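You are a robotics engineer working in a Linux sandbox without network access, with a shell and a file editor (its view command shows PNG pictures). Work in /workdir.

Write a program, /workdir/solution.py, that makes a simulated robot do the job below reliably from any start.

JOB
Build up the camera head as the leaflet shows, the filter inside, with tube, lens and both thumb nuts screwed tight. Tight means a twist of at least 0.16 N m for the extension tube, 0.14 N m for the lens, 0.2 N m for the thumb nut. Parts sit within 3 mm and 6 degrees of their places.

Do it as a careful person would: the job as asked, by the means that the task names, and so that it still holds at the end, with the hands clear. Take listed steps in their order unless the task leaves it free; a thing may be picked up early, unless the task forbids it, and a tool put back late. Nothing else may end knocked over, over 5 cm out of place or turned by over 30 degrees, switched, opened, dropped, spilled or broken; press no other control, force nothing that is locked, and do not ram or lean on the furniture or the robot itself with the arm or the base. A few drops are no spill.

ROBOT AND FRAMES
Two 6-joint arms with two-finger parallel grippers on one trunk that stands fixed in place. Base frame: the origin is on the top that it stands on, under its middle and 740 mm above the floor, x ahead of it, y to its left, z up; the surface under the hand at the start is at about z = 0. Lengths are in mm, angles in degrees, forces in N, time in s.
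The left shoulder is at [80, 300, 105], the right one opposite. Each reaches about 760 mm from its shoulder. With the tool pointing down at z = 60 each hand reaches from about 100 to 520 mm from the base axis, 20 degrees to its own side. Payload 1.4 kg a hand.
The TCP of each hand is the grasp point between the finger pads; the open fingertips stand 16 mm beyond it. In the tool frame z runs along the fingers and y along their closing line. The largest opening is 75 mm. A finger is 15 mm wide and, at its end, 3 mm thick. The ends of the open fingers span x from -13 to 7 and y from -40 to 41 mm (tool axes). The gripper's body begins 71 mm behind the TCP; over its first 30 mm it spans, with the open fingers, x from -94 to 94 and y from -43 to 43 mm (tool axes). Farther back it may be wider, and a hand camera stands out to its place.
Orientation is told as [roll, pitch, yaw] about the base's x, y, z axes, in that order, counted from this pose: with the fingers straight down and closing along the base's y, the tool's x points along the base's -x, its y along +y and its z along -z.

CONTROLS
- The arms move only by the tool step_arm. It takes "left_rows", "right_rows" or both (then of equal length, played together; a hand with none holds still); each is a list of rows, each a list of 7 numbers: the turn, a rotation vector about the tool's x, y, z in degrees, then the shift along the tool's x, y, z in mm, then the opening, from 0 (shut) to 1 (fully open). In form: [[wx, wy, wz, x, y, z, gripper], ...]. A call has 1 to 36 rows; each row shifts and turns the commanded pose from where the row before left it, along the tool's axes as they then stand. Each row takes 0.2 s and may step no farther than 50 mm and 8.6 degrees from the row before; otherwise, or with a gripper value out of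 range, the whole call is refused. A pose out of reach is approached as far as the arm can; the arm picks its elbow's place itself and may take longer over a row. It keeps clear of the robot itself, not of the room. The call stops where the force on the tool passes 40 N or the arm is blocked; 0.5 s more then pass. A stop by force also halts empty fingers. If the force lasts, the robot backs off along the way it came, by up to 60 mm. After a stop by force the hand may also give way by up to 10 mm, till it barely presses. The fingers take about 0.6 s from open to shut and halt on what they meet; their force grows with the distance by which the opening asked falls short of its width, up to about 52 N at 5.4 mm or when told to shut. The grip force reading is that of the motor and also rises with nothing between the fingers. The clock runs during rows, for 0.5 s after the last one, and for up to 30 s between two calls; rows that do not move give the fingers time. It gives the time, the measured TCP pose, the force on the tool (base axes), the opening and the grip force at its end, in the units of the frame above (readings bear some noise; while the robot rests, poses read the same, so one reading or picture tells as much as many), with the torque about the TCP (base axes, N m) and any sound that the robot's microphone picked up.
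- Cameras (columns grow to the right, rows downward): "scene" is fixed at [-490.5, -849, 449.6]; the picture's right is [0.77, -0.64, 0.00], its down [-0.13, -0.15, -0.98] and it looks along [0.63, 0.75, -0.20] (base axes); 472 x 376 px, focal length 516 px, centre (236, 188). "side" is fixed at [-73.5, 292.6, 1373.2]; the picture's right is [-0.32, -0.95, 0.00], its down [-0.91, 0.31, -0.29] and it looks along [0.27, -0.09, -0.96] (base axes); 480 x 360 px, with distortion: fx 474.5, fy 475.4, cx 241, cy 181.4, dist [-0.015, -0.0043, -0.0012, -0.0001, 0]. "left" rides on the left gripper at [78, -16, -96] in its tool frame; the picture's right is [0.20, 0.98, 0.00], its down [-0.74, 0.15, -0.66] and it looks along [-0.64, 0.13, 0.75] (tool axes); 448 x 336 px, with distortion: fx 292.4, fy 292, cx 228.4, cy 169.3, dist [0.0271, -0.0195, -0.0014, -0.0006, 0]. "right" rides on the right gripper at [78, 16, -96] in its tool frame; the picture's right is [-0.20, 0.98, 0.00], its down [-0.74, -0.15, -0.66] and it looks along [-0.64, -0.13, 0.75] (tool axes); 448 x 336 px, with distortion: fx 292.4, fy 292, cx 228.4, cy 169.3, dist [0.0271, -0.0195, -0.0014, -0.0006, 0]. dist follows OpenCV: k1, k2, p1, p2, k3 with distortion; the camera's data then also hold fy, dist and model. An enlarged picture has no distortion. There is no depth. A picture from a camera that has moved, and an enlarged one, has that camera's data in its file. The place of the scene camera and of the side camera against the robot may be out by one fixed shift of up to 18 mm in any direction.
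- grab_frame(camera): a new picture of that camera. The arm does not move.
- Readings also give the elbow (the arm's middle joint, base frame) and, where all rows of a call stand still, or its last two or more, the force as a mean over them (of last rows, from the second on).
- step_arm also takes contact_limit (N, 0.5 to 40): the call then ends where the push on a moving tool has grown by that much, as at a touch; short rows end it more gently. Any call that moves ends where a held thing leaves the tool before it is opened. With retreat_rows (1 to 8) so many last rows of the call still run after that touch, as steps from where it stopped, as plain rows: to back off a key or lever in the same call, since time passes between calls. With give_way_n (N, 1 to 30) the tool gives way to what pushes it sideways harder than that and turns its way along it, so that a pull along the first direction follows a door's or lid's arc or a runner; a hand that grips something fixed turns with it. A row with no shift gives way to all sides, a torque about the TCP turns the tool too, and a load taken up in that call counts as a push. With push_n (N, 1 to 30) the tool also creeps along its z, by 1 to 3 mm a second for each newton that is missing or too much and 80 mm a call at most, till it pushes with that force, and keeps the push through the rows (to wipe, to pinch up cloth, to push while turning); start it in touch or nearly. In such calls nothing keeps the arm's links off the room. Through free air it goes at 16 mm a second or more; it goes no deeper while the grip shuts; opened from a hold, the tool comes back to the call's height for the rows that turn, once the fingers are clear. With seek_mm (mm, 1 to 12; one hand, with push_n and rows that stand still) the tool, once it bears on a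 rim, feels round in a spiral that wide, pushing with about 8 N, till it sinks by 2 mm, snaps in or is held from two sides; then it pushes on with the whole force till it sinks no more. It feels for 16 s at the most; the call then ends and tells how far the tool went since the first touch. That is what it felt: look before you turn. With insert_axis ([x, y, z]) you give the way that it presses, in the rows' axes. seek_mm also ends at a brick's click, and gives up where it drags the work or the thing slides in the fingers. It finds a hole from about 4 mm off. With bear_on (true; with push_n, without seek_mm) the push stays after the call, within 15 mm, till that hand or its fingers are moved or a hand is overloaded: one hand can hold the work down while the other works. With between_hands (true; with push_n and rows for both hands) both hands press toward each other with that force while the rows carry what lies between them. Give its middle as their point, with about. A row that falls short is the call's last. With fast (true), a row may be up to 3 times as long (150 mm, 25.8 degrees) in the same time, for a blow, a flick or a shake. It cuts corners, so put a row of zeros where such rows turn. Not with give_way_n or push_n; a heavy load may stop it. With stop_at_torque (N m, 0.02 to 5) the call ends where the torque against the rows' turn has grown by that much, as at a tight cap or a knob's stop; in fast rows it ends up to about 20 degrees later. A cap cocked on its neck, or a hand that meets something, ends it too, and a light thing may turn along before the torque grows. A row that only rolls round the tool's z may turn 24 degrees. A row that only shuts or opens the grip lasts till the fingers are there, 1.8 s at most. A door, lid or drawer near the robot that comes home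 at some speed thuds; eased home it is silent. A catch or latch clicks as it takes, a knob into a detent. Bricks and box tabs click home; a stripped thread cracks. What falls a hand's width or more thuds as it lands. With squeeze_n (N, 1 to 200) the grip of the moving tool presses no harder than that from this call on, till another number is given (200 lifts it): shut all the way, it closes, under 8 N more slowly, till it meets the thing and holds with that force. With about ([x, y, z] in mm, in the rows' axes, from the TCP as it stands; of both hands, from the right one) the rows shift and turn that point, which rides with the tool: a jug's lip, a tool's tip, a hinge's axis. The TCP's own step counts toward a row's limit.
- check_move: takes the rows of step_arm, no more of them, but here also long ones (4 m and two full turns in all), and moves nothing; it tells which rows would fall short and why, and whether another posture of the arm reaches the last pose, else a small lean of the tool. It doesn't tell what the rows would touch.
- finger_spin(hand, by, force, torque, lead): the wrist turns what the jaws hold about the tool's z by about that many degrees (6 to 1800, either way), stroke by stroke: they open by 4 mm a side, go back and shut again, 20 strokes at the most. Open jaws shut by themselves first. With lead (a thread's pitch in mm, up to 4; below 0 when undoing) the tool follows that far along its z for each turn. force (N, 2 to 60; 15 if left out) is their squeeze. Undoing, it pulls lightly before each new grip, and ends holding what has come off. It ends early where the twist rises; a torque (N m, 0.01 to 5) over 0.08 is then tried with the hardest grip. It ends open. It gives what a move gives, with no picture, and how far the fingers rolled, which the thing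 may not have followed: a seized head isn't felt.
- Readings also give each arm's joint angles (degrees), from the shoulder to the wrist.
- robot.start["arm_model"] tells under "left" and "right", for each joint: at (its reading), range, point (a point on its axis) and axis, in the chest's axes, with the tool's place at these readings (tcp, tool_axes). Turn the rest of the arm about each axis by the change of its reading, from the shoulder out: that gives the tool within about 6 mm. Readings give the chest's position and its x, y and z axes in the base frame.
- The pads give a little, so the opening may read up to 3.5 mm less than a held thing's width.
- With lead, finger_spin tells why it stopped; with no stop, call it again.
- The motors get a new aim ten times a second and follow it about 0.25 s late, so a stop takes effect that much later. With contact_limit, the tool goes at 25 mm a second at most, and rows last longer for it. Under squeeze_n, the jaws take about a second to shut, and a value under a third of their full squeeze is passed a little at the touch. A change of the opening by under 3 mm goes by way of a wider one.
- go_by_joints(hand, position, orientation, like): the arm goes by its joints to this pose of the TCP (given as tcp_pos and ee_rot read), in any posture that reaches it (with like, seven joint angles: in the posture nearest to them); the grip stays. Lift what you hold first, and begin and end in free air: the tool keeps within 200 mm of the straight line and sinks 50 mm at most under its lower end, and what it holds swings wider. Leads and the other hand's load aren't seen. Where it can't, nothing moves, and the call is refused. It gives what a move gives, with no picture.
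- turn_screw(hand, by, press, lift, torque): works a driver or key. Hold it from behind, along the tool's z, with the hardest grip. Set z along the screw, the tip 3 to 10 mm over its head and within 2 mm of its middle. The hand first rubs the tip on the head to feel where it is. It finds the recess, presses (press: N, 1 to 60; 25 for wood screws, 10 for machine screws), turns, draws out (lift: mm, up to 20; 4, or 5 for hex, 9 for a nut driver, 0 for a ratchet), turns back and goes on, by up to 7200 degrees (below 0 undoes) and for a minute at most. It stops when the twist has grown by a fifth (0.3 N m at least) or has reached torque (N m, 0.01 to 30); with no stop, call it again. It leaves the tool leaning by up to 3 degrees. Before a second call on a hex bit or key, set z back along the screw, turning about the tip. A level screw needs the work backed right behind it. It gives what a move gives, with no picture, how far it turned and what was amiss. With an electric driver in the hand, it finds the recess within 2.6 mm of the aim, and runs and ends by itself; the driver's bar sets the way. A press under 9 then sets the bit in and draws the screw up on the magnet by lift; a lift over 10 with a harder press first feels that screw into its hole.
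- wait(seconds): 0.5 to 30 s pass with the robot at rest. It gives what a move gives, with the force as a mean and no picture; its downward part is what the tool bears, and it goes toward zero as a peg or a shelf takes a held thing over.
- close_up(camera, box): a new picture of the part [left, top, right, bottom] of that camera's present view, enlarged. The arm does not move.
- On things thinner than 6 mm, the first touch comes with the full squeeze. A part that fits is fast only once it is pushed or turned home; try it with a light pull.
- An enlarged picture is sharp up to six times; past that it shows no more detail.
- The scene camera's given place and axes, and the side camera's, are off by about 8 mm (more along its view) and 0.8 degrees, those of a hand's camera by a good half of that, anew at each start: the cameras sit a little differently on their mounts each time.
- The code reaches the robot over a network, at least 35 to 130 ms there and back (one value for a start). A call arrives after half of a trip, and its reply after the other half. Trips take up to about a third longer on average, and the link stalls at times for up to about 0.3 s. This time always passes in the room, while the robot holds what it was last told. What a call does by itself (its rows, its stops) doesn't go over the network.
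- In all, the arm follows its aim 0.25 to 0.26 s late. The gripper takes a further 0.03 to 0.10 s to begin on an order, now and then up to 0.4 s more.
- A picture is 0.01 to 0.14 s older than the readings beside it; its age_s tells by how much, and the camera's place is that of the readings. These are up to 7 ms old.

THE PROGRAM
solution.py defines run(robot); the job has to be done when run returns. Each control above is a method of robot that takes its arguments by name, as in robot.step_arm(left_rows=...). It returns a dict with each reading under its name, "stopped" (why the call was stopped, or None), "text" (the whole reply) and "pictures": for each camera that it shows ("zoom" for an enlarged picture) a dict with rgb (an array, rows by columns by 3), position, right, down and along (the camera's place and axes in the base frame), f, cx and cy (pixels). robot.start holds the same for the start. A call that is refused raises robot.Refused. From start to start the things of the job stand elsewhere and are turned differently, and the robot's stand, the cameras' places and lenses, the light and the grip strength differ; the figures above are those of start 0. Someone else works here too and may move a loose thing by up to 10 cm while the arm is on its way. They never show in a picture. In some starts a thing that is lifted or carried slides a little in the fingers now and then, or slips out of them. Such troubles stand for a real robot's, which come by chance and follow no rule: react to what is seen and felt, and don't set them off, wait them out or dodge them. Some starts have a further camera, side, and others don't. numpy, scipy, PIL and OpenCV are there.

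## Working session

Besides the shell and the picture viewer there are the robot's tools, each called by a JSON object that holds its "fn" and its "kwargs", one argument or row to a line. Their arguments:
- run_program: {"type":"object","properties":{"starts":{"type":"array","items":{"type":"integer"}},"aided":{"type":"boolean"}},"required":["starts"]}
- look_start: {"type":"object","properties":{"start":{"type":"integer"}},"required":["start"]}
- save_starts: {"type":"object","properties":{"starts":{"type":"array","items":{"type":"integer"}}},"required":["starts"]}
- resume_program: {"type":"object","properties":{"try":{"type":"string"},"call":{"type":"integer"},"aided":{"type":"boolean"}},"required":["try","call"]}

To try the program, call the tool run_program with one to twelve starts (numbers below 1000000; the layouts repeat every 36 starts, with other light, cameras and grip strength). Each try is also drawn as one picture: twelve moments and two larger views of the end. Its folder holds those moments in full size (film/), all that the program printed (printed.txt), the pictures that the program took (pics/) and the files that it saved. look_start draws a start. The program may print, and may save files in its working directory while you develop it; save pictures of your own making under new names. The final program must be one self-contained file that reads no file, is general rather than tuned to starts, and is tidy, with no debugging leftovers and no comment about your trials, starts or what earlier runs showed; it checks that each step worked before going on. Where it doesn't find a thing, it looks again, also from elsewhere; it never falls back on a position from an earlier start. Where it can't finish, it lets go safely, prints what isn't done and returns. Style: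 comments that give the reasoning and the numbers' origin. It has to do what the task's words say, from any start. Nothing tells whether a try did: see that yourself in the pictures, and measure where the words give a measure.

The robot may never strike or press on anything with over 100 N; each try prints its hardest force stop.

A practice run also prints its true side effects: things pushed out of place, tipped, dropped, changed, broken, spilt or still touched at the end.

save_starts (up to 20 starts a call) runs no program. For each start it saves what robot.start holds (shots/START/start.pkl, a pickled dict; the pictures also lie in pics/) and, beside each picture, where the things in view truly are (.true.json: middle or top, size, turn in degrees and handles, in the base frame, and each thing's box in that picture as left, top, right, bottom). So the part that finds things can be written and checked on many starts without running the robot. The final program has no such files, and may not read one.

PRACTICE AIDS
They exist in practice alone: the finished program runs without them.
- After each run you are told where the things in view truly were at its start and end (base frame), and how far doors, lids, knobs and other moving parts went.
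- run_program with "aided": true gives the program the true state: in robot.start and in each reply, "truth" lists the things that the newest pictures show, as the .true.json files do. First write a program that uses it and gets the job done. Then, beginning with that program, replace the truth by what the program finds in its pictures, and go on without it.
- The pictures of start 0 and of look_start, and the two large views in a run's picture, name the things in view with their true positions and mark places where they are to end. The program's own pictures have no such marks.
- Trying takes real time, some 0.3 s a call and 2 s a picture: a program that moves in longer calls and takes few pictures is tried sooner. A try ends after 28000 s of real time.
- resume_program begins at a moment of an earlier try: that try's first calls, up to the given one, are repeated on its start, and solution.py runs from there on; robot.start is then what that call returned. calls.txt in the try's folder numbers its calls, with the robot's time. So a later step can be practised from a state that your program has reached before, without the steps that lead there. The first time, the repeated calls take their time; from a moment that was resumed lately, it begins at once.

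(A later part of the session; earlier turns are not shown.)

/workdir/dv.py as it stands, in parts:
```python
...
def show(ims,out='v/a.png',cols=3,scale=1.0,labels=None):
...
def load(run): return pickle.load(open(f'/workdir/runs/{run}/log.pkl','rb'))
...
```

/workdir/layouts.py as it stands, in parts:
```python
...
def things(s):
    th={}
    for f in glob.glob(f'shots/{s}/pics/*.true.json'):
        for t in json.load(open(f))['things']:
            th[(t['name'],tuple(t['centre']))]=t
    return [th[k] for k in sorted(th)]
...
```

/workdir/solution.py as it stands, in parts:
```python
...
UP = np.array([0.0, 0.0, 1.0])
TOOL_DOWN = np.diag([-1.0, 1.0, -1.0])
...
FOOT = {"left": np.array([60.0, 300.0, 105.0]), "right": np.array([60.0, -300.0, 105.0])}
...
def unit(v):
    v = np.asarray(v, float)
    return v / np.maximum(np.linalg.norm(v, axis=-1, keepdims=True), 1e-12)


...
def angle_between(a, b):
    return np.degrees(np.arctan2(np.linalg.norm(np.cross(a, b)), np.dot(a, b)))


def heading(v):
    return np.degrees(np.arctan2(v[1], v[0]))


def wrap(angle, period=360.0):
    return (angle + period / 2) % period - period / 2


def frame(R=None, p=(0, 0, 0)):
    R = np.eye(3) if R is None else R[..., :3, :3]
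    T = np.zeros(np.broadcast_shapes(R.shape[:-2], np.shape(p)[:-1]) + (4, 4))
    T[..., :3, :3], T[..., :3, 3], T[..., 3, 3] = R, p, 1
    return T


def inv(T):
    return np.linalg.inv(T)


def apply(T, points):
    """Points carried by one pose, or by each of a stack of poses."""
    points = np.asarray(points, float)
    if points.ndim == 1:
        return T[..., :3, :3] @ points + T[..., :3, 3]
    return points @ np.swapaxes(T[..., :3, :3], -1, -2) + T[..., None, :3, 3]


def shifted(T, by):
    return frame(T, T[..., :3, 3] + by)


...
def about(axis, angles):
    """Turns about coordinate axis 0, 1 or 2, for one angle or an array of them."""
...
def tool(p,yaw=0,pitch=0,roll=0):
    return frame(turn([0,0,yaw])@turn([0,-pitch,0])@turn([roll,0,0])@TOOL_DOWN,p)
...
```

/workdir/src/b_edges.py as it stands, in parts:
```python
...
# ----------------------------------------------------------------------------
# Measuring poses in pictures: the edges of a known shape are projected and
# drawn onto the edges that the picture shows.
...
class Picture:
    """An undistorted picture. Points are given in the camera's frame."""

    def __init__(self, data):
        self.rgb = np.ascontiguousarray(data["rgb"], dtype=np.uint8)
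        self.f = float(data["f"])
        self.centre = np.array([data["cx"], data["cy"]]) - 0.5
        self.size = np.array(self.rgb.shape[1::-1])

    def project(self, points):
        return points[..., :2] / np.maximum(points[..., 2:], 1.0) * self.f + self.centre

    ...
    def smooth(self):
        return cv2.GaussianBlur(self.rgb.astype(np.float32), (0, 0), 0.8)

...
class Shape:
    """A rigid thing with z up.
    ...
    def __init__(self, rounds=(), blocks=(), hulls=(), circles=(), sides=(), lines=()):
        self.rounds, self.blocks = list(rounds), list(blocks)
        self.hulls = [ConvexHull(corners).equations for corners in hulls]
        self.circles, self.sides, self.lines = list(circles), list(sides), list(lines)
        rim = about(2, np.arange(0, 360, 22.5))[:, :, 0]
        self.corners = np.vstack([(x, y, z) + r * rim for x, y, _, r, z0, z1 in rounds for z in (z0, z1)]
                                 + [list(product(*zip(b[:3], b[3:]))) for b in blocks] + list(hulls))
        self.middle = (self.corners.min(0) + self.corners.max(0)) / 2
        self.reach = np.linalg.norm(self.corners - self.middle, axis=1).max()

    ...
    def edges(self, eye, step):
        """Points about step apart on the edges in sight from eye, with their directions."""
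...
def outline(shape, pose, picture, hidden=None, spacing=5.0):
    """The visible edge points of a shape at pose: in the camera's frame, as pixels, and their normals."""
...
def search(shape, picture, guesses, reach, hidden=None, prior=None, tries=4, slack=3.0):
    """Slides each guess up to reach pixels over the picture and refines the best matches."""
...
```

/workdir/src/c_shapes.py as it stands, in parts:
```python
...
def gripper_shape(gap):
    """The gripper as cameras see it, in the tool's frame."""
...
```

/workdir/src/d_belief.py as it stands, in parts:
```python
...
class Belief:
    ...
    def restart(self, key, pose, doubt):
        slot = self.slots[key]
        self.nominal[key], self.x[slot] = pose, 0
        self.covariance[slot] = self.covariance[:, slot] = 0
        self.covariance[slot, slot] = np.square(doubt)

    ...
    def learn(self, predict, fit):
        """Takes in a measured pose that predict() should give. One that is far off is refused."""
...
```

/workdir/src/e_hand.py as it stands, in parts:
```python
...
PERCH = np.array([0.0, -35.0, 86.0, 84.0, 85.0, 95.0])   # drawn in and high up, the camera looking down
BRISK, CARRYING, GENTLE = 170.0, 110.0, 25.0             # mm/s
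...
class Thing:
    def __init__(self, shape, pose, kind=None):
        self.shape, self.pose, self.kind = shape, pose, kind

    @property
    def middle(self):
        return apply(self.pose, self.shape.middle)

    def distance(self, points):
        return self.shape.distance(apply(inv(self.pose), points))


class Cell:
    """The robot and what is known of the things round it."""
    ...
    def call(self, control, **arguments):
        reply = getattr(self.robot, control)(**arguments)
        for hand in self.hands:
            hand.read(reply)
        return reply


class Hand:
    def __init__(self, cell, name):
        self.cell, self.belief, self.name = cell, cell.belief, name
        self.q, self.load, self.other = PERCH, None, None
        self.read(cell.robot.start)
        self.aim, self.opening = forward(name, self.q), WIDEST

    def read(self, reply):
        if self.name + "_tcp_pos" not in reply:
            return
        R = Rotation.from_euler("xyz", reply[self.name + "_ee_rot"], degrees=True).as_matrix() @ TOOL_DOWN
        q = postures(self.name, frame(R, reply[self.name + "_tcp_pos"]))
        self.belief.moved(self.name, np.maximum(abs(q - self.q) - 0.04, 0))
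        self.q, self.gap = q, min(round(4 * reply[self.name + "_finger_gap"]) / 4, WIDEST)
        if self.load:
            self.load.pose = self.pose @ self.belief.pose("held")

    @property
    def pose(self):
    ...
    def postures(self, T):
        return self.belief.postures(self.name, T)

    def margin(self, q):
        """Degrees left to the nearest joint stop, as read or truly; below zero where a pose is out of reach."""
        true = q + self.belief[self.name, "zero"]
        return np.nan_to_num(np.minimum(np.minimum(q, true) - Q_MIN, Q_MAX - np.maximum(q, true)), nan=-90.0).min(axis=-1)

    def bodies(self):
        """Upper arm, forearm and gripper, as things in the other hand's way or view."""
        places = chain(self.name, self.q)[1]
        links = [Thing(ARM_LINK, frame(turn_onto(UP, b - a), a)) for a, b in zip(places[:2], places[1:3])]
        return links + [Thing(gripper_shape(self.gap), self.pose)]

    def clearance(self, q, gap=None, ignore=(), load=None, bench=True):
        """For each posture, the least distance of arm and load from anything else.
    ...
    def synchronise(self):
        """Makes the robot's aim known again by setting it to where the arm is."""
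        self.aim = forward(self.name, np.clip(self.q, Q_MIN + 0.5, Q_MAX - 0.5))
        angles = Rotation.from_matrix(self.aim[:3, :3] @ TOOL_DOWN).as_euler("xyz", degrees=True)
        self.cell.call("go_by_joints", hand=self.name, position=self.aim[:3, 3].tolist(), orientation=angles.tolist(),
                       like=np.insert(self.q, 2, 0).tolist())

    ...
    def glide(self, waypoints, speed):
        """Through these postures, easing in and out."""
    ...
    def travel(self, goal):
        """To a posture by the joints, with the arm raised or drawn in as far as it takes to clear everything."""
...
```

View /workdir/v/a.png

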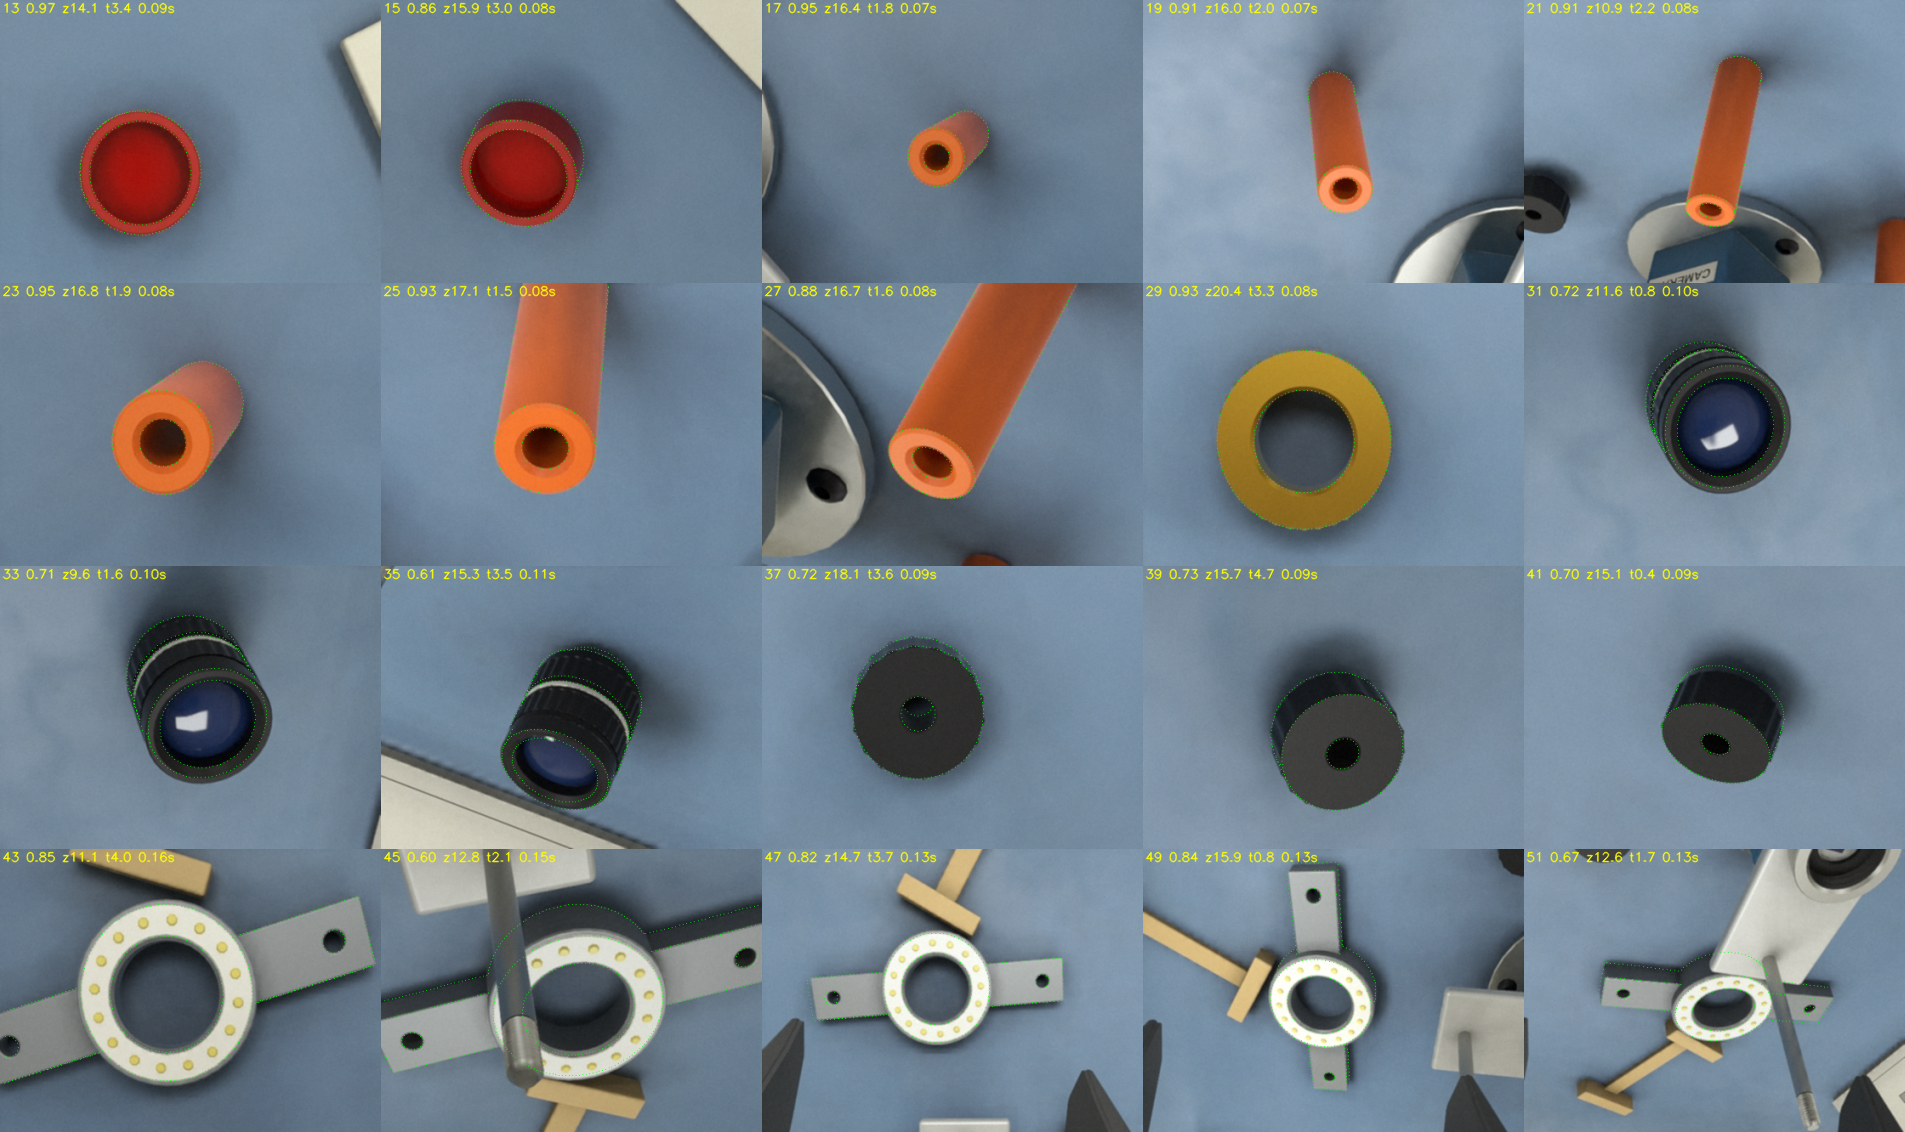

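```bash
cd /workdir && python3 - <<'E'
s=open('/workdir/src/b_edges.py').read()
s=s.replace('''        self.corners = np.vstack([(x, y, z) + r * rim for x, y, _, r, z0, z1 in rounds for z in (z0, z1)]
                                 + [list(product(*zip(b[:3], b[3:]))) for b in blocks] + list(hulls))
''','''        self.pieces = [np.vstack([(x, y, z) + r * rim for z in (z0, z1)]) for x, y, _, r, z0, z1 in rounds]
        self.pieces += [list(product(*zip(b[:3], b[3:]))) for b in blocks] + list(hulls)
        self.corners = np.vstack(self.pieces)
''')
open('/workdir/src/b_edges.py','w').write(s)
E
cat > src/f_see.py <<'E'
from e_hand import *  #DEV
from dataclasses import dataclass


# ----------------------------------------------------------------------------
# Looking with the hand cameras.
# ----------------------------------------------------------------------------
@dataclass(frozen=True, eq=False)
class Kind:
    name: str
    shape: Shape
    hues: tuple          # range of its colour's hue in degrees; None for black
    width: float         # between the jaws
    grip_height: float   # of the pads on it


RED_FILTER = Kind("filter", FILTER, (-30, 9), 24, 8.5)
EXTENSION_TUBE = Kind("extension tube", TUBE, (30, 66), 42.6, 13)
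CAMERA_LENS = Kind("lens", LENS, None, 32, 24)
ORANGE_SPACER = Kind("spacer", SPACER, (7, 30), 14.4, 42)
RING_LIGHT = Kind("ring light", LIGHT, None, 56.6, 11)
THUMB_NUT = Kind("thumb nut", NUT, None, 24.6, 11)

FULL_SIZE, FULL_FOCAL, FULL_CENTRE = np.array([448, 336]), 292.0, np.array([228.0, 169.0])
MAP_STEP = 4.0
MAP = np.stack(np.meshgrid(np.arange(-160, 840, MAP_STEP), np.arange(-760, 780, MAP_STEP)), axis=-1)


class View(Picture):
    """A picture of a hand's camera, enlarged to some points with a border (mm) round them."""

    def __init__(self, hand, points=None, border=0.0):
        self.hand, self.q, self.belief = hand, hand.q, hand.belief
        self.gripper, self.arms = gripper_shape(hand.gap), hand.bodies()[:2] + hand.other.bodies()
        middle = half = FULL_SIZE / 2
        if points is not None:
            seen = apply(inv(self.camera), points)
            pixels = np.clip(seen[:, :2] / np.maximum(seen[:, 2:], 20) * FULL_FOCAL + FULL_CENTRE, 0, FULL_SIZE)
            extent = np.ptp(pixels, axis=0) + 2 * border * FULL_FOCAL / max(seen[:, 2].mean(), 20)
            half = half * np.clip((extent / FULL_SIZE).max(), 1 / 6, 1)
            middle = np.clip((pixels.min(0) + pixels.max(0)) / 2, half, FULL_SIZE - half)
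        box = np.r_[middle - half, middle + half].round().astype(int).tolist()
        super().__init__(hand.cell.call("close_up", camera=hand.name, box=box)["pictures"]["zoom"])

    @property
    def camera(self):
        return self.belief.camera(self.hand.name, self.q)

    def screens(self, ignore):
        """All that can stand in the way of a view, but for the things to ignore."""
        own = Thing(self.gripper, self.belief.tool(self.hand.name, self.q))
        return [own] + self.arms + [thing for thing in self.hand.cell.things if thing not in ignore]

    def hider(self, thing):
        camera = self.camera
        screens = [(other.shape, inv(other.pose) @ camera) for other in self.screens([thing])]
        return lambda points: np.any([shape.hides(apply(T, points), T[:3, 3], 0.6) for shape, T in screens], axis=0)

    def silhouette(self, things, grow=0):
        mask, to_camera = np.zeros(self.rgb.shape[:2], np.uint8), inv(self.camera)
        for thing in things:
            for piece in thing.shape.pieces:
                points = apply(to_camera @ thing.pose, piece)
                if points[:, 2].min() < 20:   # partly behind the camera: keep what is in front
                    points = np.linspace(points[:, None], points, 12).reshape(-1, 3)
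                    points = points[points[:, 2] > 20]
                if len(points):
                    cv2.fillConvexPoly(mask, cv2.convexHull(self.project(points).round().astype(np.int32)), 1)
        return cv2.dilate(mask, np.ones((2 * grow + 1,) * 2, np.uint8)) > 0

    def measure(self, thing, doubt, poses=None, tries=3):
        """Fits a thing that lies within doubt (mm) of its pose, or of one of those given."""
        guesses = []
        for pose in inv(self.camera) @ np.array([thing.pose] if poses is None else poses):
            middle = apply(pose, thing.shape.middle)
            distance = np.linalg.norm(middle)
            step = 5 * distance / (thing.shape.reach * self.f)   # share of the distance that makes 5 pixels of size
            n = min(int(doubt / distance / step + 0.5), 3)
            guesses += [shifted(pose, middle * step * k) for k in range(-n, n + 1)]
        return search(thing.shape, self, guesses, min(doubt * self.f / distance, 170), self.hider(thing), tries=tries)

    @cached_property
    def blueness(self):
        return (self.smooth[..., 2] - self.smooth[..., 0]) / (self.smooth.sum(axis=2) + 30)

    @cached_property
    def bench(self):
        """Where the blue bench top shows."""
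        return self.blueness > max(0.5 * np.percentile(self.blueness, 90), 0.05)

    def coloured(self, kind):
        """Where the picture has the colour of that kind of part."""
        hue, saturation, value = np.moveaxis(cv2.cvtColor(self.smooth / 255, cv2.COLOR_RGB2HSV), -1, 0)
        if kind.hues is None:
            return value < 0.55 * np.percentile(value[self.bench] if self.bench.any() else value, 70)
        return (wrap(hue) > kind.hues[0]) & (wrap(hue) < kind.hues[1]) & (saturation > 0.36) & (value > 0.08)

    def on_map(self, mask, height, blind):
        """A mask laid on the level plane at that height: 1 in it, -1 outside, 0 where blind or out of view."""
        points = apply(inv(self.camera), np.insert(MAP, 2, height, axis=-1).reshape(-1, 3))
        pixels = self.project(points).clip(-99, 999).reshape(MAP.shape).astype(np.float32)
        return cv2.remap(np.where(blind, 0, 2 * mask - 1).astype(np.float32), pixels, None, cv2.INTER_LINEAR)


def peaks(score, count, apart):
    """The highest places of a map, at least apart (mm) from each other, as (score, row, column)."""
    score, found = score.astype(np.float32), []
    for _ in range(count):
        _, best, _, at = cv2.minMaxLoc(score)
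        found.append((best, *at[::-1]))
        cv2.circle(score, at, int(apart / MAP_STEP), -9, -1)
    return found


def likely_poses(covered, shape, height, yaws, count):
    """Level poses at which the shape's cut at that height covers the bench and leaves it bare all round."""
    n = int((shape.reach + 14) / MAP_STEP)
    grid = np.insert(np.stack(np.meshgrid(*[np.arange(-n, n + 1) * MAP_STEP] * 2), axis=-1), 2, height, axis=-1)
    scores = []
    for yaw in yaws:
        distance = shape.distance(grid @ about(2, yaw))
        inside, border = distance < 0, (distance > 2) & (distance < 14)
        scores.append(cv2.filter2D(covered, -1, inside / inside.sum() - border / border.sum(), borderType=cv2.BORDER_CONSTANT))
    scores = np.array(scores)
    return [(score, frame(about(2, yaws[scores[:, row, column].argmax()]), (*MAP[row, column], 0)))
            for score, row, column in peaks(scores.max(axis=0), count, 30)]


def find_view(hand, points, cost, distances, ignore=(), room=25):
    """The posture of least cost from which the hand's camera sees the points, and that cost.

    cost(q, way) is given the postures and the directions from the points to the camera.
    """
    mount, target = hand.belief.pose((hand.name, "mount")), np.mean(points, axis=0)
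    sight = mount[:3, :3] @ unit([0, -0.25, 1])   # above the fingers in the picture
    pitch, nod, roll, distance = np.array(list(product(range(-10, 111, 12), range(-45, 46, 15), range(-105, 106, 15), distances))).T
    R = about(2, heading(target - FOOT[hand.name])) @ about(1, -pitch) @ about(0, nod) @ about(2, roll) @ TOOL_DOWN
    q = hand.postures(frame(R, target - R @ mount[:3, 3] - distance[:, None] * (R @ sight)))
    usable = (hand.margin(q) > 6) & (q[:, 1] > -50) & (q[:, 2] > 35) & (q[:, 2] < 150)
    q, way, distance = q[usable], -(R @ sight)[usable], distance[usable]
    costs = cost(q, way) + 0.002 * distance + 0.003 * abs(q - hand.q).sum(axis=1) if len(q) else []
    screens = [thing for thing in hand.cell.things + hand.other.bodies() if thing not in ignore]
    for batch in np.array_split(np.argsort(costs), len(q) // 30 + 1):
        for i in batch[hand.clearance(q[batch], WIDEST) > room] if len(batch) else ():
            eye = target + distance[i] * way[i]
            hidden = [s.shape.hides(apply(inv(s.pose), points), apply(inv(s.pose), eye)) for s in screens]
            if np.any(hidden, axis=0).mean() < 0.2:
                return q[i], costs[i]
    return None, np.inf


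def elevation(way):
    return np.degrees(np.arcsin(way[..., 2]))


def sight_fingers(hand):
    """Learns how the camera sits on the hand from the open fingers."""
    def predict():
        return inv(hand.belief.pose((hand.name, "mount")))

    view = View(hand)
    expected, slopes = hand.belief.slopes(predict)
    prior = expected, inv(4 * slopes @ hand.belief.covariance @ slopes.T)
    fit = search(view.gripper, view, [shifted(expected, z * UP) for z in range(-12, 13, 4)], 45, prior=prior)
    return fit.score > 0.55 and hand.belief.learn(predict, fit)


def learn_base(view, fit):
    return fit.score > 0.5 and fit.count > 40 and view.belief.learn(lambda: inv(view.camera) @ view.belief.pose("base"), fit)


def sight_base(hand, doubt=4.0):
    """Learns where the hand is from the camera base, as far as it is in view."""
    base = hand.cell.base
    view = View(hand, apply(base.pose, BASE.corners), doubt + 2)
    if not learn_base(view, view.measure(base, doubt)):
        return False
    hand.cell.refresh()
    return True


class Survey:
    """Finds the things on the bench."""

    def __init__(self, cell):
        self.cell, self.views = cell, []

    def sweep(self, hand, swings, offset=0):
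        """Pictures from the perch. Shut fingers hide least."""
        hand.travel(PERCH + offset)
        hand.opening = 2
        for swing in swings:
            hand.travel(np.r_[swing, PERCH[1:]] + offset)
            self.views.append(View(hand))
        hand.opening = WIDEST
        hand.travel(PERCH)

    def find_base(self):
        cell, guesses = self.cell, []
        for view in self.views:
            covered = view.on_map(~view.bench, PLATE_TOP, view.silhouette(view.screens(()), 3))
            guesses += [(*guess, view) for guess in likely_poses(covered, BASE, PLATE_TOP - 1, range(0, 180, 10), 3)]
        for _, pose, view in sorted(guesses, key=lambda guess: -guess[0]):
            poses = [pose @ frame(about(2, yaw)) for yaw in range(-12, 13, 4)]
            fit = view.measure(Thing(BASE, pose), 40, poses, tries=5)
            if fit.score > 0.66 and fit.count > 70:
                cell.belief.restart("base", pose, [0.01, 0.01, 20, 60, 60, 0.01])
                if learn_base(view, fit):
                    cell.base = Thing(BASE, cell.belief.pose("base"))
                    cell.things.append(cell.base)
                    return True
        return False

    def calibrate(self, hand, count, distances, doubt):
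        """Looks at the base with the wrist in postures that differ as much as they can."""
        done, points = [hand.q], apply(self.cell.base.pose, [(x, 0, 70) for x in (-60, -30, 0, 30, 60)])

        def cost(q, way):
            unlike = np.linalg.norm((q[:, None] - done) * (0.5, 0.5, 0.5, 1.3, 1.3, 0.7), axis=-1).min(axis=1)
            return -0.03 * unlike + 0.05 * np.maximum(40 - elevation(way), 0)

        good = 0
        while good < count and len(done) <= 2 * count:
            q, _ = find_view(hand, points, cost, distances, ignore=self.cell.things[3:], room=30)
            if q is None:
                break
            hand.travel(q)
            done.append(q)
            good += sight_base(hand, doubt / (1 + good))
        hand.travel(PERCH)
        return good >= count

    def find_outlined(self, shape, height, yaws, kind=None):
        """Finds a large thing by the patch of bench that it covers, and checks it by its edges."""
        known = [thing for thing in self.cell.things if thing.shape in (BOARD, REST)]
        maps = np.array([view.on_map(~view.bench, height, view.silhouette(view.screens(known), 2)) for view in self.views])
        covered = maps.sum(axis=0) / (abs(maps).sum(axis=0) + 0.3)
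        best, best_score = None, 0.5
        for _, pose in likely_poses(covered, shape, height, yaws, 4):
            thing, scores, counts = Thing(shape, pose, kind), [], []
            sights = [(len(outline(shape, inv(v.camera) @ pose, v, v.hider(thing))[0]), i) for i, v in enumerate(self.views)]
            for count, i in sorted(sights, reverse=True)[:3]:
                view = self.views[i]
                if count < 25:
                    break
                poses = None if scores else [pose @ frame(about(2, yaw)) for yaw in (-3, 0, 3)]
                fit = view.measure(thing, 14, poses)
                found = view.camera @ fit.pose
                resting = abs(apply(found, shape.corners)[:, 2].min()) < 12 + 0.1 * shape.reach and found[2, 2] > 0.9
                if resting and fit.score * fit.count > max(np.multiply(scores, counts), default=0):
                    thing.pose = levelled(found, view.camera[:3, 3]) if kind is None else found
                scores.append(fit.score * resting)
                counts.append(count)
            if scores and np.average(scores, weights=counts) > best_score:
                best, best_score = thing, np.average(scores, weights=counts)
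        if best:
            self.cell.things.append(best)
        return best

    def map_bench(self):
        self.find_outlined(LEAFLET, 4, range(-160, -20, 3))
        for shape in (CARTON, BOARD, REST):
            self.find_outlined(shape, 5, range(0, 180, 5))
        self.find_outlined(LIGHT, 9, range(0, 180, 5), RING_LIGHT)

    def likely_places(self, kind, ignore=()):
        """Where the pictures show a small patch of that kind's colour, the likeliest first."""
        height, ignore = kind.shape.middle[2], [*ignore, *(t for t in self.cell.things if t.shape is BOARD)]
        maps = np.array([view.on_map(view.coloured(kind), height, view.silhouette(view.screens(ignore), 3)) for view in self.views])
        share = maps.clip(0, 1).sum(axis=0) / (abs(maps).sum(axis=0) + 0.5)
        bare = np.array([view.on_map(view.bench, 0, False) for view in self.views]).max(axis=0) > 0.5
        on_bench = cv2.morphologyEx(bare.astype(np.uint8), cv2.MORPH_CLOSE, np.ones((41, 41), np.uint8))
        score = on_bench * (cv2.GaussianBlur(share, (0, 0), 1.5) - 1.5 * cv2.GaussianBlur(share, (0, 0), 8))
        return [np.r_[MAP[row, column], height] for value, row, column in peaks(score, 8, 28) if value > 0.07]


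def levelled(pose, eye):
    """The pose set flat on the bench, along the line of sight from eye."""
    place = eye + (pose[:3, 3] - eye) * eye[2] / (eye[2] - pose[2, 3])
    return frame(about(2, heading(pose[:3, 0])), place)
E
python3 - <<'E'
s=open('/workdir/src/e_hand.py').read()
s=s.replace('''            hand.read(reply)
        return reply
''','''            hand.read(reply)
        self.refresh()
        return reply

    def refresh(self):
        """Brings the poses of the base, of what is built on it and of what is held up to date."""
        if self.base:
            self.base.pose = self.belief.pose("base")
        for thing in self.things:
            if thing.on_base is not None:
                thing.pose = self.base.pose @ thing.on_base
        for hand in self.hands:
            if hand.load:
                hand.load.pose = hand.pose @ self.belief.pose("held")
''')
s=s.replace('''        if self.load:
            self.load.pose = self.pose @ self.belief.pose("held")

    @property''','''
    @property''')
s=s.replace('''        self.shape, self.pose, self.kind = shape, pose, kind
''','''        self.shape, self.pose, self.kind = shape, pose, kind
        self.on_base = None   # its pose in the camera base's frame, once it is built in
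''')
open('/workdir/src/e_hand.py','w').write(s)
E
cat > build.py <<'E'
"""build.py [exp/file.py]  -> solution.py ; without an argument builds the final program"""
import sys,glob,re
dev=sys.argv[1:]
imports=[];body=[]
for f in sorted(glob.glob('/workdir/src/[a-z]_*.py')):
    part=[]
    for line in open(f):
        if re.match(r'from [a-z]_\w+ import \*',line): continue
        if line.rstrip().endswith('#DEV') and not dev: continue
        if re.match(r'(from \S+ )?import ',line): imports.append(line); continue
        part.append(line)
    body.append(''.join(part).strip('\n')+'\n')
froms={};plain=set()
for l in imports:
    m=re.match(r'from (\S+) import (.*)',l)
    if m: froms.setdefault(m[1],set()).update(x.strip() for x in m[2].split(','))
    else: plain.add(l)
F=lambda ms:''.join(f"from {m} import {', '.join(sorted(froms[m]))}\n" for m in sorted(ms))
head=F(m for m in froms if not m.startswith('scipy'))+'\n'+''.join(sorted(plain))+F(m for m in froms if m.startswith('scipy'))
try: doc=open('/workdir/src/header.txt').read()
except FileNotFoundError: doc=''
text=doc+head+'\n'+'\n\n'.join(body)
if dev: text+=''.join('\n\n'+open(f).read() for f in dev+['/workdir/exp/hook.py'])
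open('/workdir/solution.py','w').write(text)
compile(text,'solution.py','exec');print(len(text.splitlines()),'lines')
E
cat > exp/hook.py <<'E'
# ---- development hook: records calls, fits and notes
import pickle as _pickle, time as _time, traceback as _tb
np.set_printoptions(precision=2,suppress=True,linewidth=200)
_LOG=[];_TXT=[];_N=[0];_CLOCK=[0];_CELL=[]
def _shape_name(s):
    return next((k for k,v in globals().items() if v is s and k.isupper()),'fingers')
def note(*a):
    _TXT.append(f'[{_N[0]} {_CLOCK[0]:.0f}s] '+' '.join(f'{x:.2f}' if isinstance(x,(float,np.floating)) else str(x) for x in a))
class _Rec:
    def __init__(s,robot): s._r=robot; s.start=robot.start; s.Refused=robot.Refused
    def __getattr__(s,name):
        def f(**k):
            try: r=getattr(s._r,name)(**k)
            except s.Refused as e: note('REFUSED',name,e); raise
            _N[0]+=1;_CLOCK[0]=r.get('clock',_CLOCK[0])
            d={a:b for a,b in r.items() if a!='pictures'}
            d['pictures']={c:{a:b for a,b in p.items() if a!='rgb'}|{'jpg':cv2.imencode('.jpg',np.asarray(p['rgb'])[...,::-1],[cv2.IMWRITE_JPEG_QUALITY,97,cv2.IMWRITE_JPEG_SAMPLING_FACTOR,cv2.IMWRITE_JPEG_SAMPLING_FACTOR_444])[1]} for c,p in r.get('pictures',{}).items()}
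            _LOG.append(dict(n=_N[0],call=name,args=k,reply=d))
            if r.get('stopped'): note('STOPPED',r['stopped'])
            for line in r.get('text','').splitlines():
                if any(w in line.lower() for w in ('sound','heard','thud','crack','click')): note('SOUND',line[:200])
            return r
        return f
def _wrap(cls,name,after):
    old=getattr(cls,name)
    def f(self,*a,**k):
        r=old(self,*a,**k); after(self,r,*a,**k); return r
    setattr(cls,name,f)
def _state(cell):
    b=cell.belief
    return dict(x=b.x.copy(),nominal=dict(b.nominal),things=[(_shape_name(t.shape),t.pose,t.kind and t.kind.name,t.on_base) for t in cell.things],hands=[(h.q,h.gap,h.aim,h.opening,cell.things.index(h.load) if h.load else None) for h in cell.hands])
def _view(self,r,*a,**k):
    self.n=_N[0]; _LOG[-1].update(camera=self.camera,state=_state(self.hand.cell),fits=[]); self.entry=_LOG[-1]
def _measure(self,fit,thing,*a,**k):
    P=self.camera@fit.pose
    self.entry['fits'].append((_shape_name(thing.shape),fit.pose,fit.score,fit.count,fit.information))
    note('   fit',self.n,self.hand.name,_shape_name(thing.shape),fit.score,fit.count,'at',P[:3,3].round(1),'tilt',angle_between(P[:3,2],UP),'moved',(P[:3,3]-thing.pose[:3,3]).round(1))
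_wrap(View,'__init__',_view);_wrap(View,'measure',_measure)
_wrap(Belief,'learn',lambda s,r,*a,**k: _TXT.__setitem__(-1,_TXT[-1]+f' | learn {r} chi {s.last_surprise:.0f}') if _TXT else None)
_wrap(Cell,'__init__',lambda s,r,*a: _CELL.append(s))
def checkpoint(name):
    c=_CELL[-1]; _LOG.append(dict(n=_N[0],call='checkpoint',name=name,state=_state(c)|dict(cov=c.belief.covariance.copy()))); note('CHECKPOINT',name)
_run=run
def run(robot):
    t=_time.time();c=_time.process_time();note('begin')
    try: _run(_Rec(robot))
    except Exception: note(_tb.format_exc()); print(_tb.format_exc()[-900:])
    note('end real',_time.time()-t,'cpu',_time.process_time()-c); print(_TXT[-1])
    _pickle.dump(_LOG,open('log.pkl','wb')); open('notes.txt','w').write('\n'.join(_TXT)+'\n')
E
cat > exp/e5.py <<'E'
def get_ready(cell):
    for hand in cell.hands:
        hand.glide([hand.q + (0, -3, -16, 6, 0, 0)], CARRYING)
        hand.synchronise()
        hand.glide([np.r_[hand.q[0], -20, 80, 84, 90, 0], PERCH], BRISK)
        note('fingers',sight_fingers(hand),cell.belief[hand.name,'mount'])
    survey=Survey(cell)
    for hand in cell.hands: survey.sweep(hand,(-35,0,35,70))
    note('base',survey.find_base())
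    unknown=Thing(Shape(blocks=[(120,-900,0,900,900,140),(400,-900,0,900,900,270)]),frame())
    hides=unknown.shape.hides
    unknown.shape.hides=lambda p,*a: np.zeros(len(p),bool)
    cell.things.append(unknown)
    for hand in cell.hands: note('cal',survey.calibrate(hand,6,(300,400,500),45),cell.belief[hand.name,'zero'],cell.belief[hand.name,'mount'],cell.belief[hand.name,'root'])
    cell.things.remove(unknown)
    survey.map_bench()
    return survey
def run(robot):
    cell=Cell(robot)
    survey=get_ready(cell)
    for t in cell.things[3:]: note('THING',_shape_name(t.shape),t.pose[:3,3],heading(t.pose[:3,0]))
    for kind in (RED_FILTER,EXTENSION_TUBE,CAMERA_LENS,ORANGE_SPACER,THUMB_NUT):
        note('PLACES',kind.name,[p[:2].tolist() for p in survey.likely_places(kind)])
    checkpoint('mapped')
E
python3 build.py exp/e5.py
```

```text
1108 lines
```

{"fn": "run_program", "kwargs": {
  "starts": [0],
  "aided": true
}}

```text
start 0: the program ran to its end; ended at 133 s after 67 calls; force stops 0; side effects: none; picture: runs/009_start0/film.png
truly, at the start (base frame, mm): red filter middle [424.0, 453.0, 5.0], turned 92.0 degrees; ring light middle [384.0, -29.0, 8.0], turned 4.0 degrees; spacer middle [386.0, 175.0, 28.0], turned -169.0 degrees; spacer middle [289.0, 167.0, 28.0], turned -17.0 degrees; extension tube middle [182.0, 167.0, 9.0], turned -65.0 degrees; lens middle [492.0, 167.0, 19.0], turned 1.0 degrees; thumb nut middle [233.0, 32.0, 8.0], turned 79.0 degrees; thumb nut middle [300.0, 58.0, 8.0], turned 128.0 degrees; optics board middle [370.0, 320.0, 11.0], turned -90.0 degrees; light rest middle [361.0, -108.0, 6.0], turned -120.0 degrees; leaflet middle [646.0, 62.0, 133.0], turned -97.0 degrees
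truly, at the end (base frame, mm): red filter middle [424.0, 453.0, 5.0], turned 92.0 degrees; ring light middle [384.0, -29.0, 8.0], turned 4.0 degrees; spacer middle [386.0, 175.0, 28.0], turned -169.0 degrees; spacer middle [289.0, 167.0, 28.0], turned -17.0 degrees; extension tube middle [182.0, 167.0, 9.0], turned -65.0 degrees; lens middle [492.0, 167.0, 19.0], turned 1.0 degrees; thumb nut middle [233.0, 32.0, 8.0], turned 79.0 degrees; thumb nut middle [300.0, 58.0, 8.0], turned 128.0 degrees; optics board middle [370.0, 320.0, 11.0], turned -90.0 degrees; light rest middle [361.0, -108.0, 6.0], turned -120.0 degrees
[67 133s] end real 72.47 cpu 8.37
```

```bash
cd /workdir && cut -c1-190 runs/009_start0/notes.txt; wc -l solution.py src/*
```

```text
[0 0s] begin | learn True chi 6
[4 8s] fingers True [-0.13  0.29 -0.34 -5.81  3.91  7.51] | learn True chi 3
[8 16s] fingers True [ 0.01 -0.06 -0.05  7.11  2.96 -4.2 ]
[28 46s]    fit 15 left BASE 0.81 136 at [372.9 103.2   2.8] tilt 1.09 moved [-3.1 -0.8  2.8] | learn True chi 1
[28 46s] base True
[30 55s]    fit 30 left BASE 0.79 269 at [376.  105.2   1. ] tilt 0.37 moved [-1.5 -3.3  1. ] | learn True chi 2
[32 58s]    fit 32 left BASE 0.84 317 at [373.6  94.1   6.8] tilt 1.85 moved [ 0.3 -8.8  6.8] | learn True chi 3
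[34 63s]    fit 34 left BASE 0.85 360 at [367.5  97.4   0.3] tilt 0.37 moved [1.5 0.2 0.3] | learn True chi 3
[36 67s]    fit 36 left BASE 0.86 324 at [366.8 100.3   0. ] tilt 0.39 moved [0.4 2.1 0. ] | learn True chi 3
[38 70s]    fit 38 left BASE 0.88 321 at [366.6  99.1   1.1] tilt 0.19 moved [ 0.  -0.   1.1] | learn True chi 1
[40 74s]    fit 40 left BASE 0.85 355 at [366.4  98.8   1.3] tilt 0.25 moved [-0.  -0.3  1.3] | learn True chi 2
[41 80s] cal True [-0.31 -0.12  0.34  0.61 -1.56 -2.68] [-0.12  0.56 -0.35 -6.23  3.88  7.27] [ 0.36 -0.07  0.    0.01  0.   -0.23]
[44 89s]    fit 44 right BASE 0.53 300 at [384.4  74.8 -13.3] tilt 5.39 moved [ 17.8 -24.3 -13.3] | learn True chi 6
[46 94s]    fit 46 right BASE 0.83 312 at [363.4 101.6   7.4] tilt 2.33 moved [-4.5 -0.1  7.4] | learn False chi 154
[48 98s]    fit 48 right BASE 0.89 391 at [365.7 115.6  21.4] tilt 2.98 moved [-2.1 13.9 21.4] | learn False chi 65
[50 101s]    fit 50 right BASE 0.83 331 at [362.5 112.    5.6] tilt 0.89 moved [-5.4 10.3  5.6] | learn True chi 57
[52 103s]    fit 52 right BASE 0.87 320 at [373.7  97.4   4.9] tilt 0.60 moved [ 3.1 -5.2  4.9] | learn False chi 99
[54 105s]    fit 54 right BASE 0.84 316 at [375.4  93.7   8.5] tilt 1.29 moved [ 4.7 -8.9  8.5] | learn False chi 108
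[56 112s]    fit 56 right BASE 0.87 335 at [371.9  96.3   4.9] tilt 2.94 moved [ 1.2 -6.3  4.9] | learn False chi 272
[58 114s]    fit 58 right BASE 0.88 391 at [372.4  97.1   1.2] tilt 3.06 moved [ 1.8 -5.5  1.2] | learn False chi 316
[60 118s]    fit 60 right BASE 0.82 356 at [350.5 111.    1. ] tilt 2.20 moved [-20.2   8.4   1. ] | learn False chi 99
[62 121s]    fit 62 right BASE 0.90 415 at [368.4  96.    3.8] tilt 2.75 moved [-2.3 -6.6  3.8] | learn False chi 315
[64 123s]    fit 64 right BASE 0.81 305 at [369.   99.2   5.4] tilt 2.44 moved [-1.7 -3.4  5.4] | learn False chi 279
[66 128s]    fit 66 right BASE 0.87 347 at [373.8  98.1   8.8] tilt 0.87 moved [ 3.1 -4.5  8.8] | learn False chi 104
[67 133s] cal False [-0.7  -1.53  0.06 -1.28 -3.44 -0.07] [ 0.03 -0.95 -0.1   8.53  2.87 -3.11] [ 0.8   0.38 -0.   -0.06  2.16 -0.22]
[67 133s]    fit 25 right LEAFLET 0.88 38 at [623.   69.1   9.1] tilt 3.09 moved [-1.  21.1  9.1]
[67 133s]    fit 15 left LEAFLET 0.83 36 at [650.6  69.9 -10.6] tilt 2.39 moved [ 16.8  -3.  -10.6]
[67 133s]    fit 27 right LEAFLET 0.89 33 at [646.4  56.1   9.2] tilt 2.05 moved [ 12.6 -16.9   9.2]
[67 133s]    fit 15 left LEAFLET 0.78 39 at [610.6  44.7  28.3] tilt 2.02 moved [-5.4 24.7 28.3]
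[67 133s]    fit 25 right LEAFLET 0.86 38 at [633.3  67.3  -9.6] tilt 2.90 moved [-12.9  28.   -9.6]
[67 133s]    fit 27 right LEAFLET 0.86 33 at [638.2  50.5  15.5] tilt 2.15 moved [ 16.1 -13.   15.5]
[67 133s]    fit 15 left LEAFLET 0.14 68 at [366.7 265.2   1.7] tilt 3.62 moved [ 2.7 13.2  1.7]
[67 133s]    fit 27 right LEAFLET 0.39 46 at [397.  255.9  29.6] tilt 7.45 moved [29.3 -9.8 29.6]
[67 133s]    fit 13 left LEAFLET 0.44 41 at [407.2 298.7 -16.1] tilt 4.92 moved [-18.5  15.7 -16.1]
[67 133s]    fit 25 right LEAFLET 0.86 37 at [629.9  68.3   0.6] tilt 2.59 moved [ 1.9 -7.7  0.6]
[67 133s]    fit 15 left LEAFLET 0.81 36 at [632.   63.1   6.7] tilt 2.34 moved [ 1.4 -5.5  6.7]
[67 133s]    fit 27 right LEAFLET 0.90 33 at [644.2  54.2  11.1] tilt 1.86 moved [ 13.6 -14.4  11.1]
[67 133s]    fit 13 left CARTON 0.41 93 at [365.4 345.3   7.7] tilt 6.85 moved [ 1.4 25.3  7.7]
[67 133s]    fit 27 right CARTON 0.31 56 at [373.2 334.2  -5.3] tilt 1.42 moved [  4.7 -14.1  -5.3]
[67 133s]    fit 15 left CARTON 0.47 57 at [368.5 345.4  -5.2] tilt 9.37 moved [-0.  -3.  -5.2]
[67 133s]    fit 13 left CARTON 0.55 96 at [371.3 347.4  -5.2] tilt 16.73 moved [ 3.3 -0.6 -5.2]
[67 133s]    fit 27 right CARTON 0.32 55 at [375.9 330.9  -6.4] tilt 5.02 moved [  7.9 -17.1  -6.4]
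[67 133s]    fit 15 left CARTON 0.51 57 at [366.  338.8  -1.1] tilt 6.94 moved [-4.4 14.4 -1.1]
[67 133s]    fit 13 left CARTON 0.53 89 at [357.4 295.5 -53.5] tilt 6.14 moved [ -2.6   3.5 -53.5]
[67 133s]    fit 15 left CARTON 0.37 56 at [375.9 267.1 -11.6] tilt 7.44 moved [ 15.9 -24.9 -11.6]
[67 133s]    fit 27 right CARTON 0.31 54 at [374.8 284.3 -11.5] tilt 5.65 moved [ 14.8  -7.7 -11.5]
[67 133s]    fit 13 left CARTON 0.10 98 at [337.9 329.   31.3] tilt 5.77 moved [ 1.9 17.  31.3]
[67 133s]    fit 15 left CARTON 0.23 65 at [355.5 348.2  -1.9] tilt 9.76 moved [ 6.2  7.3 -1.9]
[67 133s]    fit 27 right CARTON 0.21 58 at [376.6 331.5   6.8] tilt 10.30 moved [ 22.1 -15.7   6.8]
[67 133s]    fit 13 left BOARD 1.00 61 at [365.7 322.4  -2.2] tilt 0.77 moved [ 1.7  2.4 -2.2]
[67 133s]    fit 15 left BOARD 1.00 43 at [364.2 321.   -1.9] tilt 0.89 moved [-0.6 -0.6 -1.9]
[67 133s]    fit 27 right BOARD 1.00 34 at [371.  308.6  -8.5] tilt 1.55 moved [  6.2 -13.   -8.5]
[67 133s]    fit 13 left BOARD 0.94 63 at [361.8 316.1   7.8] tilt 3.79 moved [-2.2 28.1  7.8]
[67 133s]    fit 15 left BOARD 1.00 43 at [364.2 321.   -1.9] tilt 0.91 moved [-0.8  2.4 -1.9]
[67 133s]    fit 27 right BOARD 1.00 34 at [370.7 308.2  -8. ] tilt 1.56 moved [  5.7 -10.4  -8. ]
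[67 133s]    fit 13 left BOARD 1.00 61 at [365.7 322.4  -2.3] tilt 0.75 moved [  1.7 -29.6  -2.3]
[67 133s]    fit 15 left BOARD 1.00 43 at [364.2 321.   -1.9] tilt 0.89 moved [-0.6 -0.6 -1.9]
[67 133s]    fit 11 left BOARD 1.00 26 at [366.1 323.3  -1. ] tilt 0.57 moved [ 1.3  1.7 -1. ]
[67 133s]    fit 13 left BOARD 0.90 65 at [355.4 314.1  15.2] tilt 1.53 moved [19.4 -9.9 15.2]
[67 133s]    fit 15 left BOARD 1.00 43 at [364.  320.9  -1.7] tilt 0.94 moved [ 2.6  1.8 -1.7]
[67 133s]    fit 27 right BOARD 1.00 34 at [370.4 307.9  -7.7] tilt 1.59 moved [  8.9 -11.2  -7.7]
[67 133s]    fit 25 right REST 0.84 51 at [ 360.3 -109.3  -10.9] tilt 0.49 moved [  4.3  -1.3 -10.9]
[67 133s]    fit 17 left REST 0.89 24 at [ 357.5 -103.8   -3.3] tilt 1.91 moved [ 3.6  5.8 -3.3]
[67 133s]    fit 25 right REST 0.34 49 at [402.1 -38.3  -3.8] tilt 2.62 moved [ 2.1  5.7 -3.8]
[67 133s]    fit 13 left REST 0.24 48 at [352.8 258.9   2.3] tilt 4.68 moved [ 0.8 18.9  2.3]
[67 133s]    fit 15 left REST 0.42 25 at [349.4 256.6  -3.3] tilt 2.98 moved [-4.2 -2.8 -3.3]
[67 133s]    fit 27 right REST 0.43 20 at [358.9 241.3  -9.9] tilt 3.37 moved [  5.2 -18.   -9.9]
[67 133s]    fit 25 right REST 0.32 48 at [399.2  -7.2  -7.8] tilt 5.86 moved [-4.8  8.8 -7.8]
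[67 133s]    fit 15 left REST 0.25 46 at [406.   -5.6   2.4] tilt 2.63 moved [12.   3.5  2.4]
[67 133s]    fit 25 right LIGHT 0.89 76 at [376.5 -30.4  -7. ] tilt 2.28 moved [-3.5 -2.4 -7. ]
[67 133s]    fit 15 left LIGHT 0.78 44 at [381.7 -24.1  -1.3] tilt 2.62 moved [5.2 6.3 5.7]
[67 133s]    fit 25 right LIGHT 0.26 74 at [387.7 -73.8   6.8] tilt 1.88 moved [ 7.7 -9.8  6.8]
[67 133s]    fit 17 left LIGHT 0.15 42 at [370.6 -87.4  -0. ] tilt 0.61 moved [-17.1 -13.6  -6.8]
[67 133s]    fit 13 left LIGHT 0.18 87 at [366.7 245.2   4.5] tilt 4.99 moved [ 2.7 -2.8  4.5]
[67 133s]    fit 15 left LIGHT 0.20 82 at [365.8 243.8  -0.3] tilt 5.96 moved [-0.9 -1.4 -4.8]
[67 133s]    fit 27 right LIGHT 0.27 48 at [367.6 237.1  -8.6] tilt 6.11 moved [ 1.8 -6.7 -8.3]
[67 133s]    fit 15 left LIGHT 0.24 96 at [185.3 172.2 -12.9] tilt 2.81 moved [  1.3  12.2 -12.9]
[67 133s]    fit 17 left LIGHT 0.29 90 at [183.3 169.3 -22.4] tilt 4.78 moved [-2.  -2.9 -9.4]
[67 133s]    fit 27 right LIGHT 0.23 75 at [193.4 159.8 -25.8] tilt 1.55 moved [  8.1 -12.4 -12.8]
[67 133s] THING BASE [370.67 102.59   0.  ] 90.98
[67 133s] THING LEAFLET [633.83  72.93   0.  ] -94.87
[67 133s] THING BOARD [364.79 321.64   0.  ] 91.07
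[67 133s] THING REST [ 353.89 -109.66    0.  ] 63.40
[67 133s] THING LIGHT [376.52 -30.43  -7.03] 6.22
[67 133s] PLACES filter [[416.0, 456.0]]
[67 133s] PLACES extension tube [[172.0, 152.0], [196.0, 168.0], [168.0, 180.0], [328.0, -128.0]]
[67 133s] PLACES lens [[744.0, 340.0], [492.0, 164.0], [292.0, 60.0], [752.0, 520.0], [228.0, 32.0], [176.0, 164.0], [356.0, 164.0], [772.0, 540.0]]
[67 133s] PLACES spacer [[296.0, 168.0], [388.0, 180.0], [268.0, 164.0], [284.0, 140.0]]
[67 133s] PLACES thumb nut [[300.0, 56.0], [760.0, 344.0], [236.0, 28.0], [504.0, 168.0], [768.0, 532.0], [184.0, 160.0], [368.0, 172.0], [52.0, -36.0]]
[67 133s] CHECKPOINT mapped
[67 133s] end real 72.47 cpu 8.37
  1108 solution.py
   134 src/a_kin.py
   222 src/b_edges.py
    89 src/c_shapes.py
    93 src/d_belief.py
   218 src/e_hand.py
   280 src/f_see.py
  2144 total
```

```bash
cd /workdir && cat > see.py <<'E'
"""see.py run n n n ... : pictures with the last (or all with -a) fits drawn; -r raw; -k known things"""
from dv import *
import importlib
M=importlib.import_module(os.path.basename(sorted(glob.glob('/workdir/src/[a-z]_*.py'))[-1])[:-3])
globals().update({k:v for k,v in vars(M).items() if not k.startswith('__')})
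def runof(r):
    g=glob.glob(f'/workdir/runs/{r}') or glob.glob(f'/workdir/runs/{r}*');return os.path.basename(g[0])
def picof(e):
    p=dict(list(e['reply']['pictures'].values())[0]);p['rgb']=cv2.imdecode(p['jpg'],1)[...,::-1];return p
def draw(pic,shape,pose,img,col=(0,255,0),spacing=4):
    if not (shape.lines or shape.circles): return img
    _,px,_=outline(shape,pose,pic,None,spacing=spacing)
    for u,v in np.round(px).astype(int): img[v,u]=col
    return img
if __name__=='__main__':
    a=[x for x in sys.argv[1:] if not x.startswith('-')];o=[x for x in sys.argv[1:] if x.startswith('-')]
    L={e['n']:e for e in load(runof(a[0])) if e['call']!='checkpoint' and e['reply']['pictures']}
    N=[]
    for x in a[1:]:
        if ':' in x: lo,hi=map(int,x.split(':'));N+=[n for n in L if lo<=n<=hi]
        else: N.append(int(x))
    ims=[];lab=[]
    for n in N:
        e=L[n];pic=Picture(picof(e));img=pic.rgb.copy();F=e.get('fits',[])
        if '-b' in o: img=(255*(img/255)**0.55).astype(np.uint8)
        if '-a' not in o and F: F=[max(F,key=lambda f:f[2])]
        if '-k' in o:
            for name,pose,_,_ in e['state']['things']:
                if name in globals(): draw(pic,globals()[name],inv(e['camera'])@pose,img,(255,0,255))
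        if '-r' not in o:
            for name,pose,score,count,_ in F: draw(pic,globals()[name],pose,img)
        ims.append(img);lab.append(f"{n} {e['args'].get('camera','')[:1]} "+' '.join(f'{f[0]} {f[2]:.2f}' for f in F[:2]))
    sc=next((float(x[2:]) for x in o if x.startswith('-s')),1.0)
    show(ims,cols=int(4/sc),labels=lab,scale=sc)
E
python3 see.py 009 25 15 27 13 44 46 30 32 -k -s1
```

```text
(no output)
```

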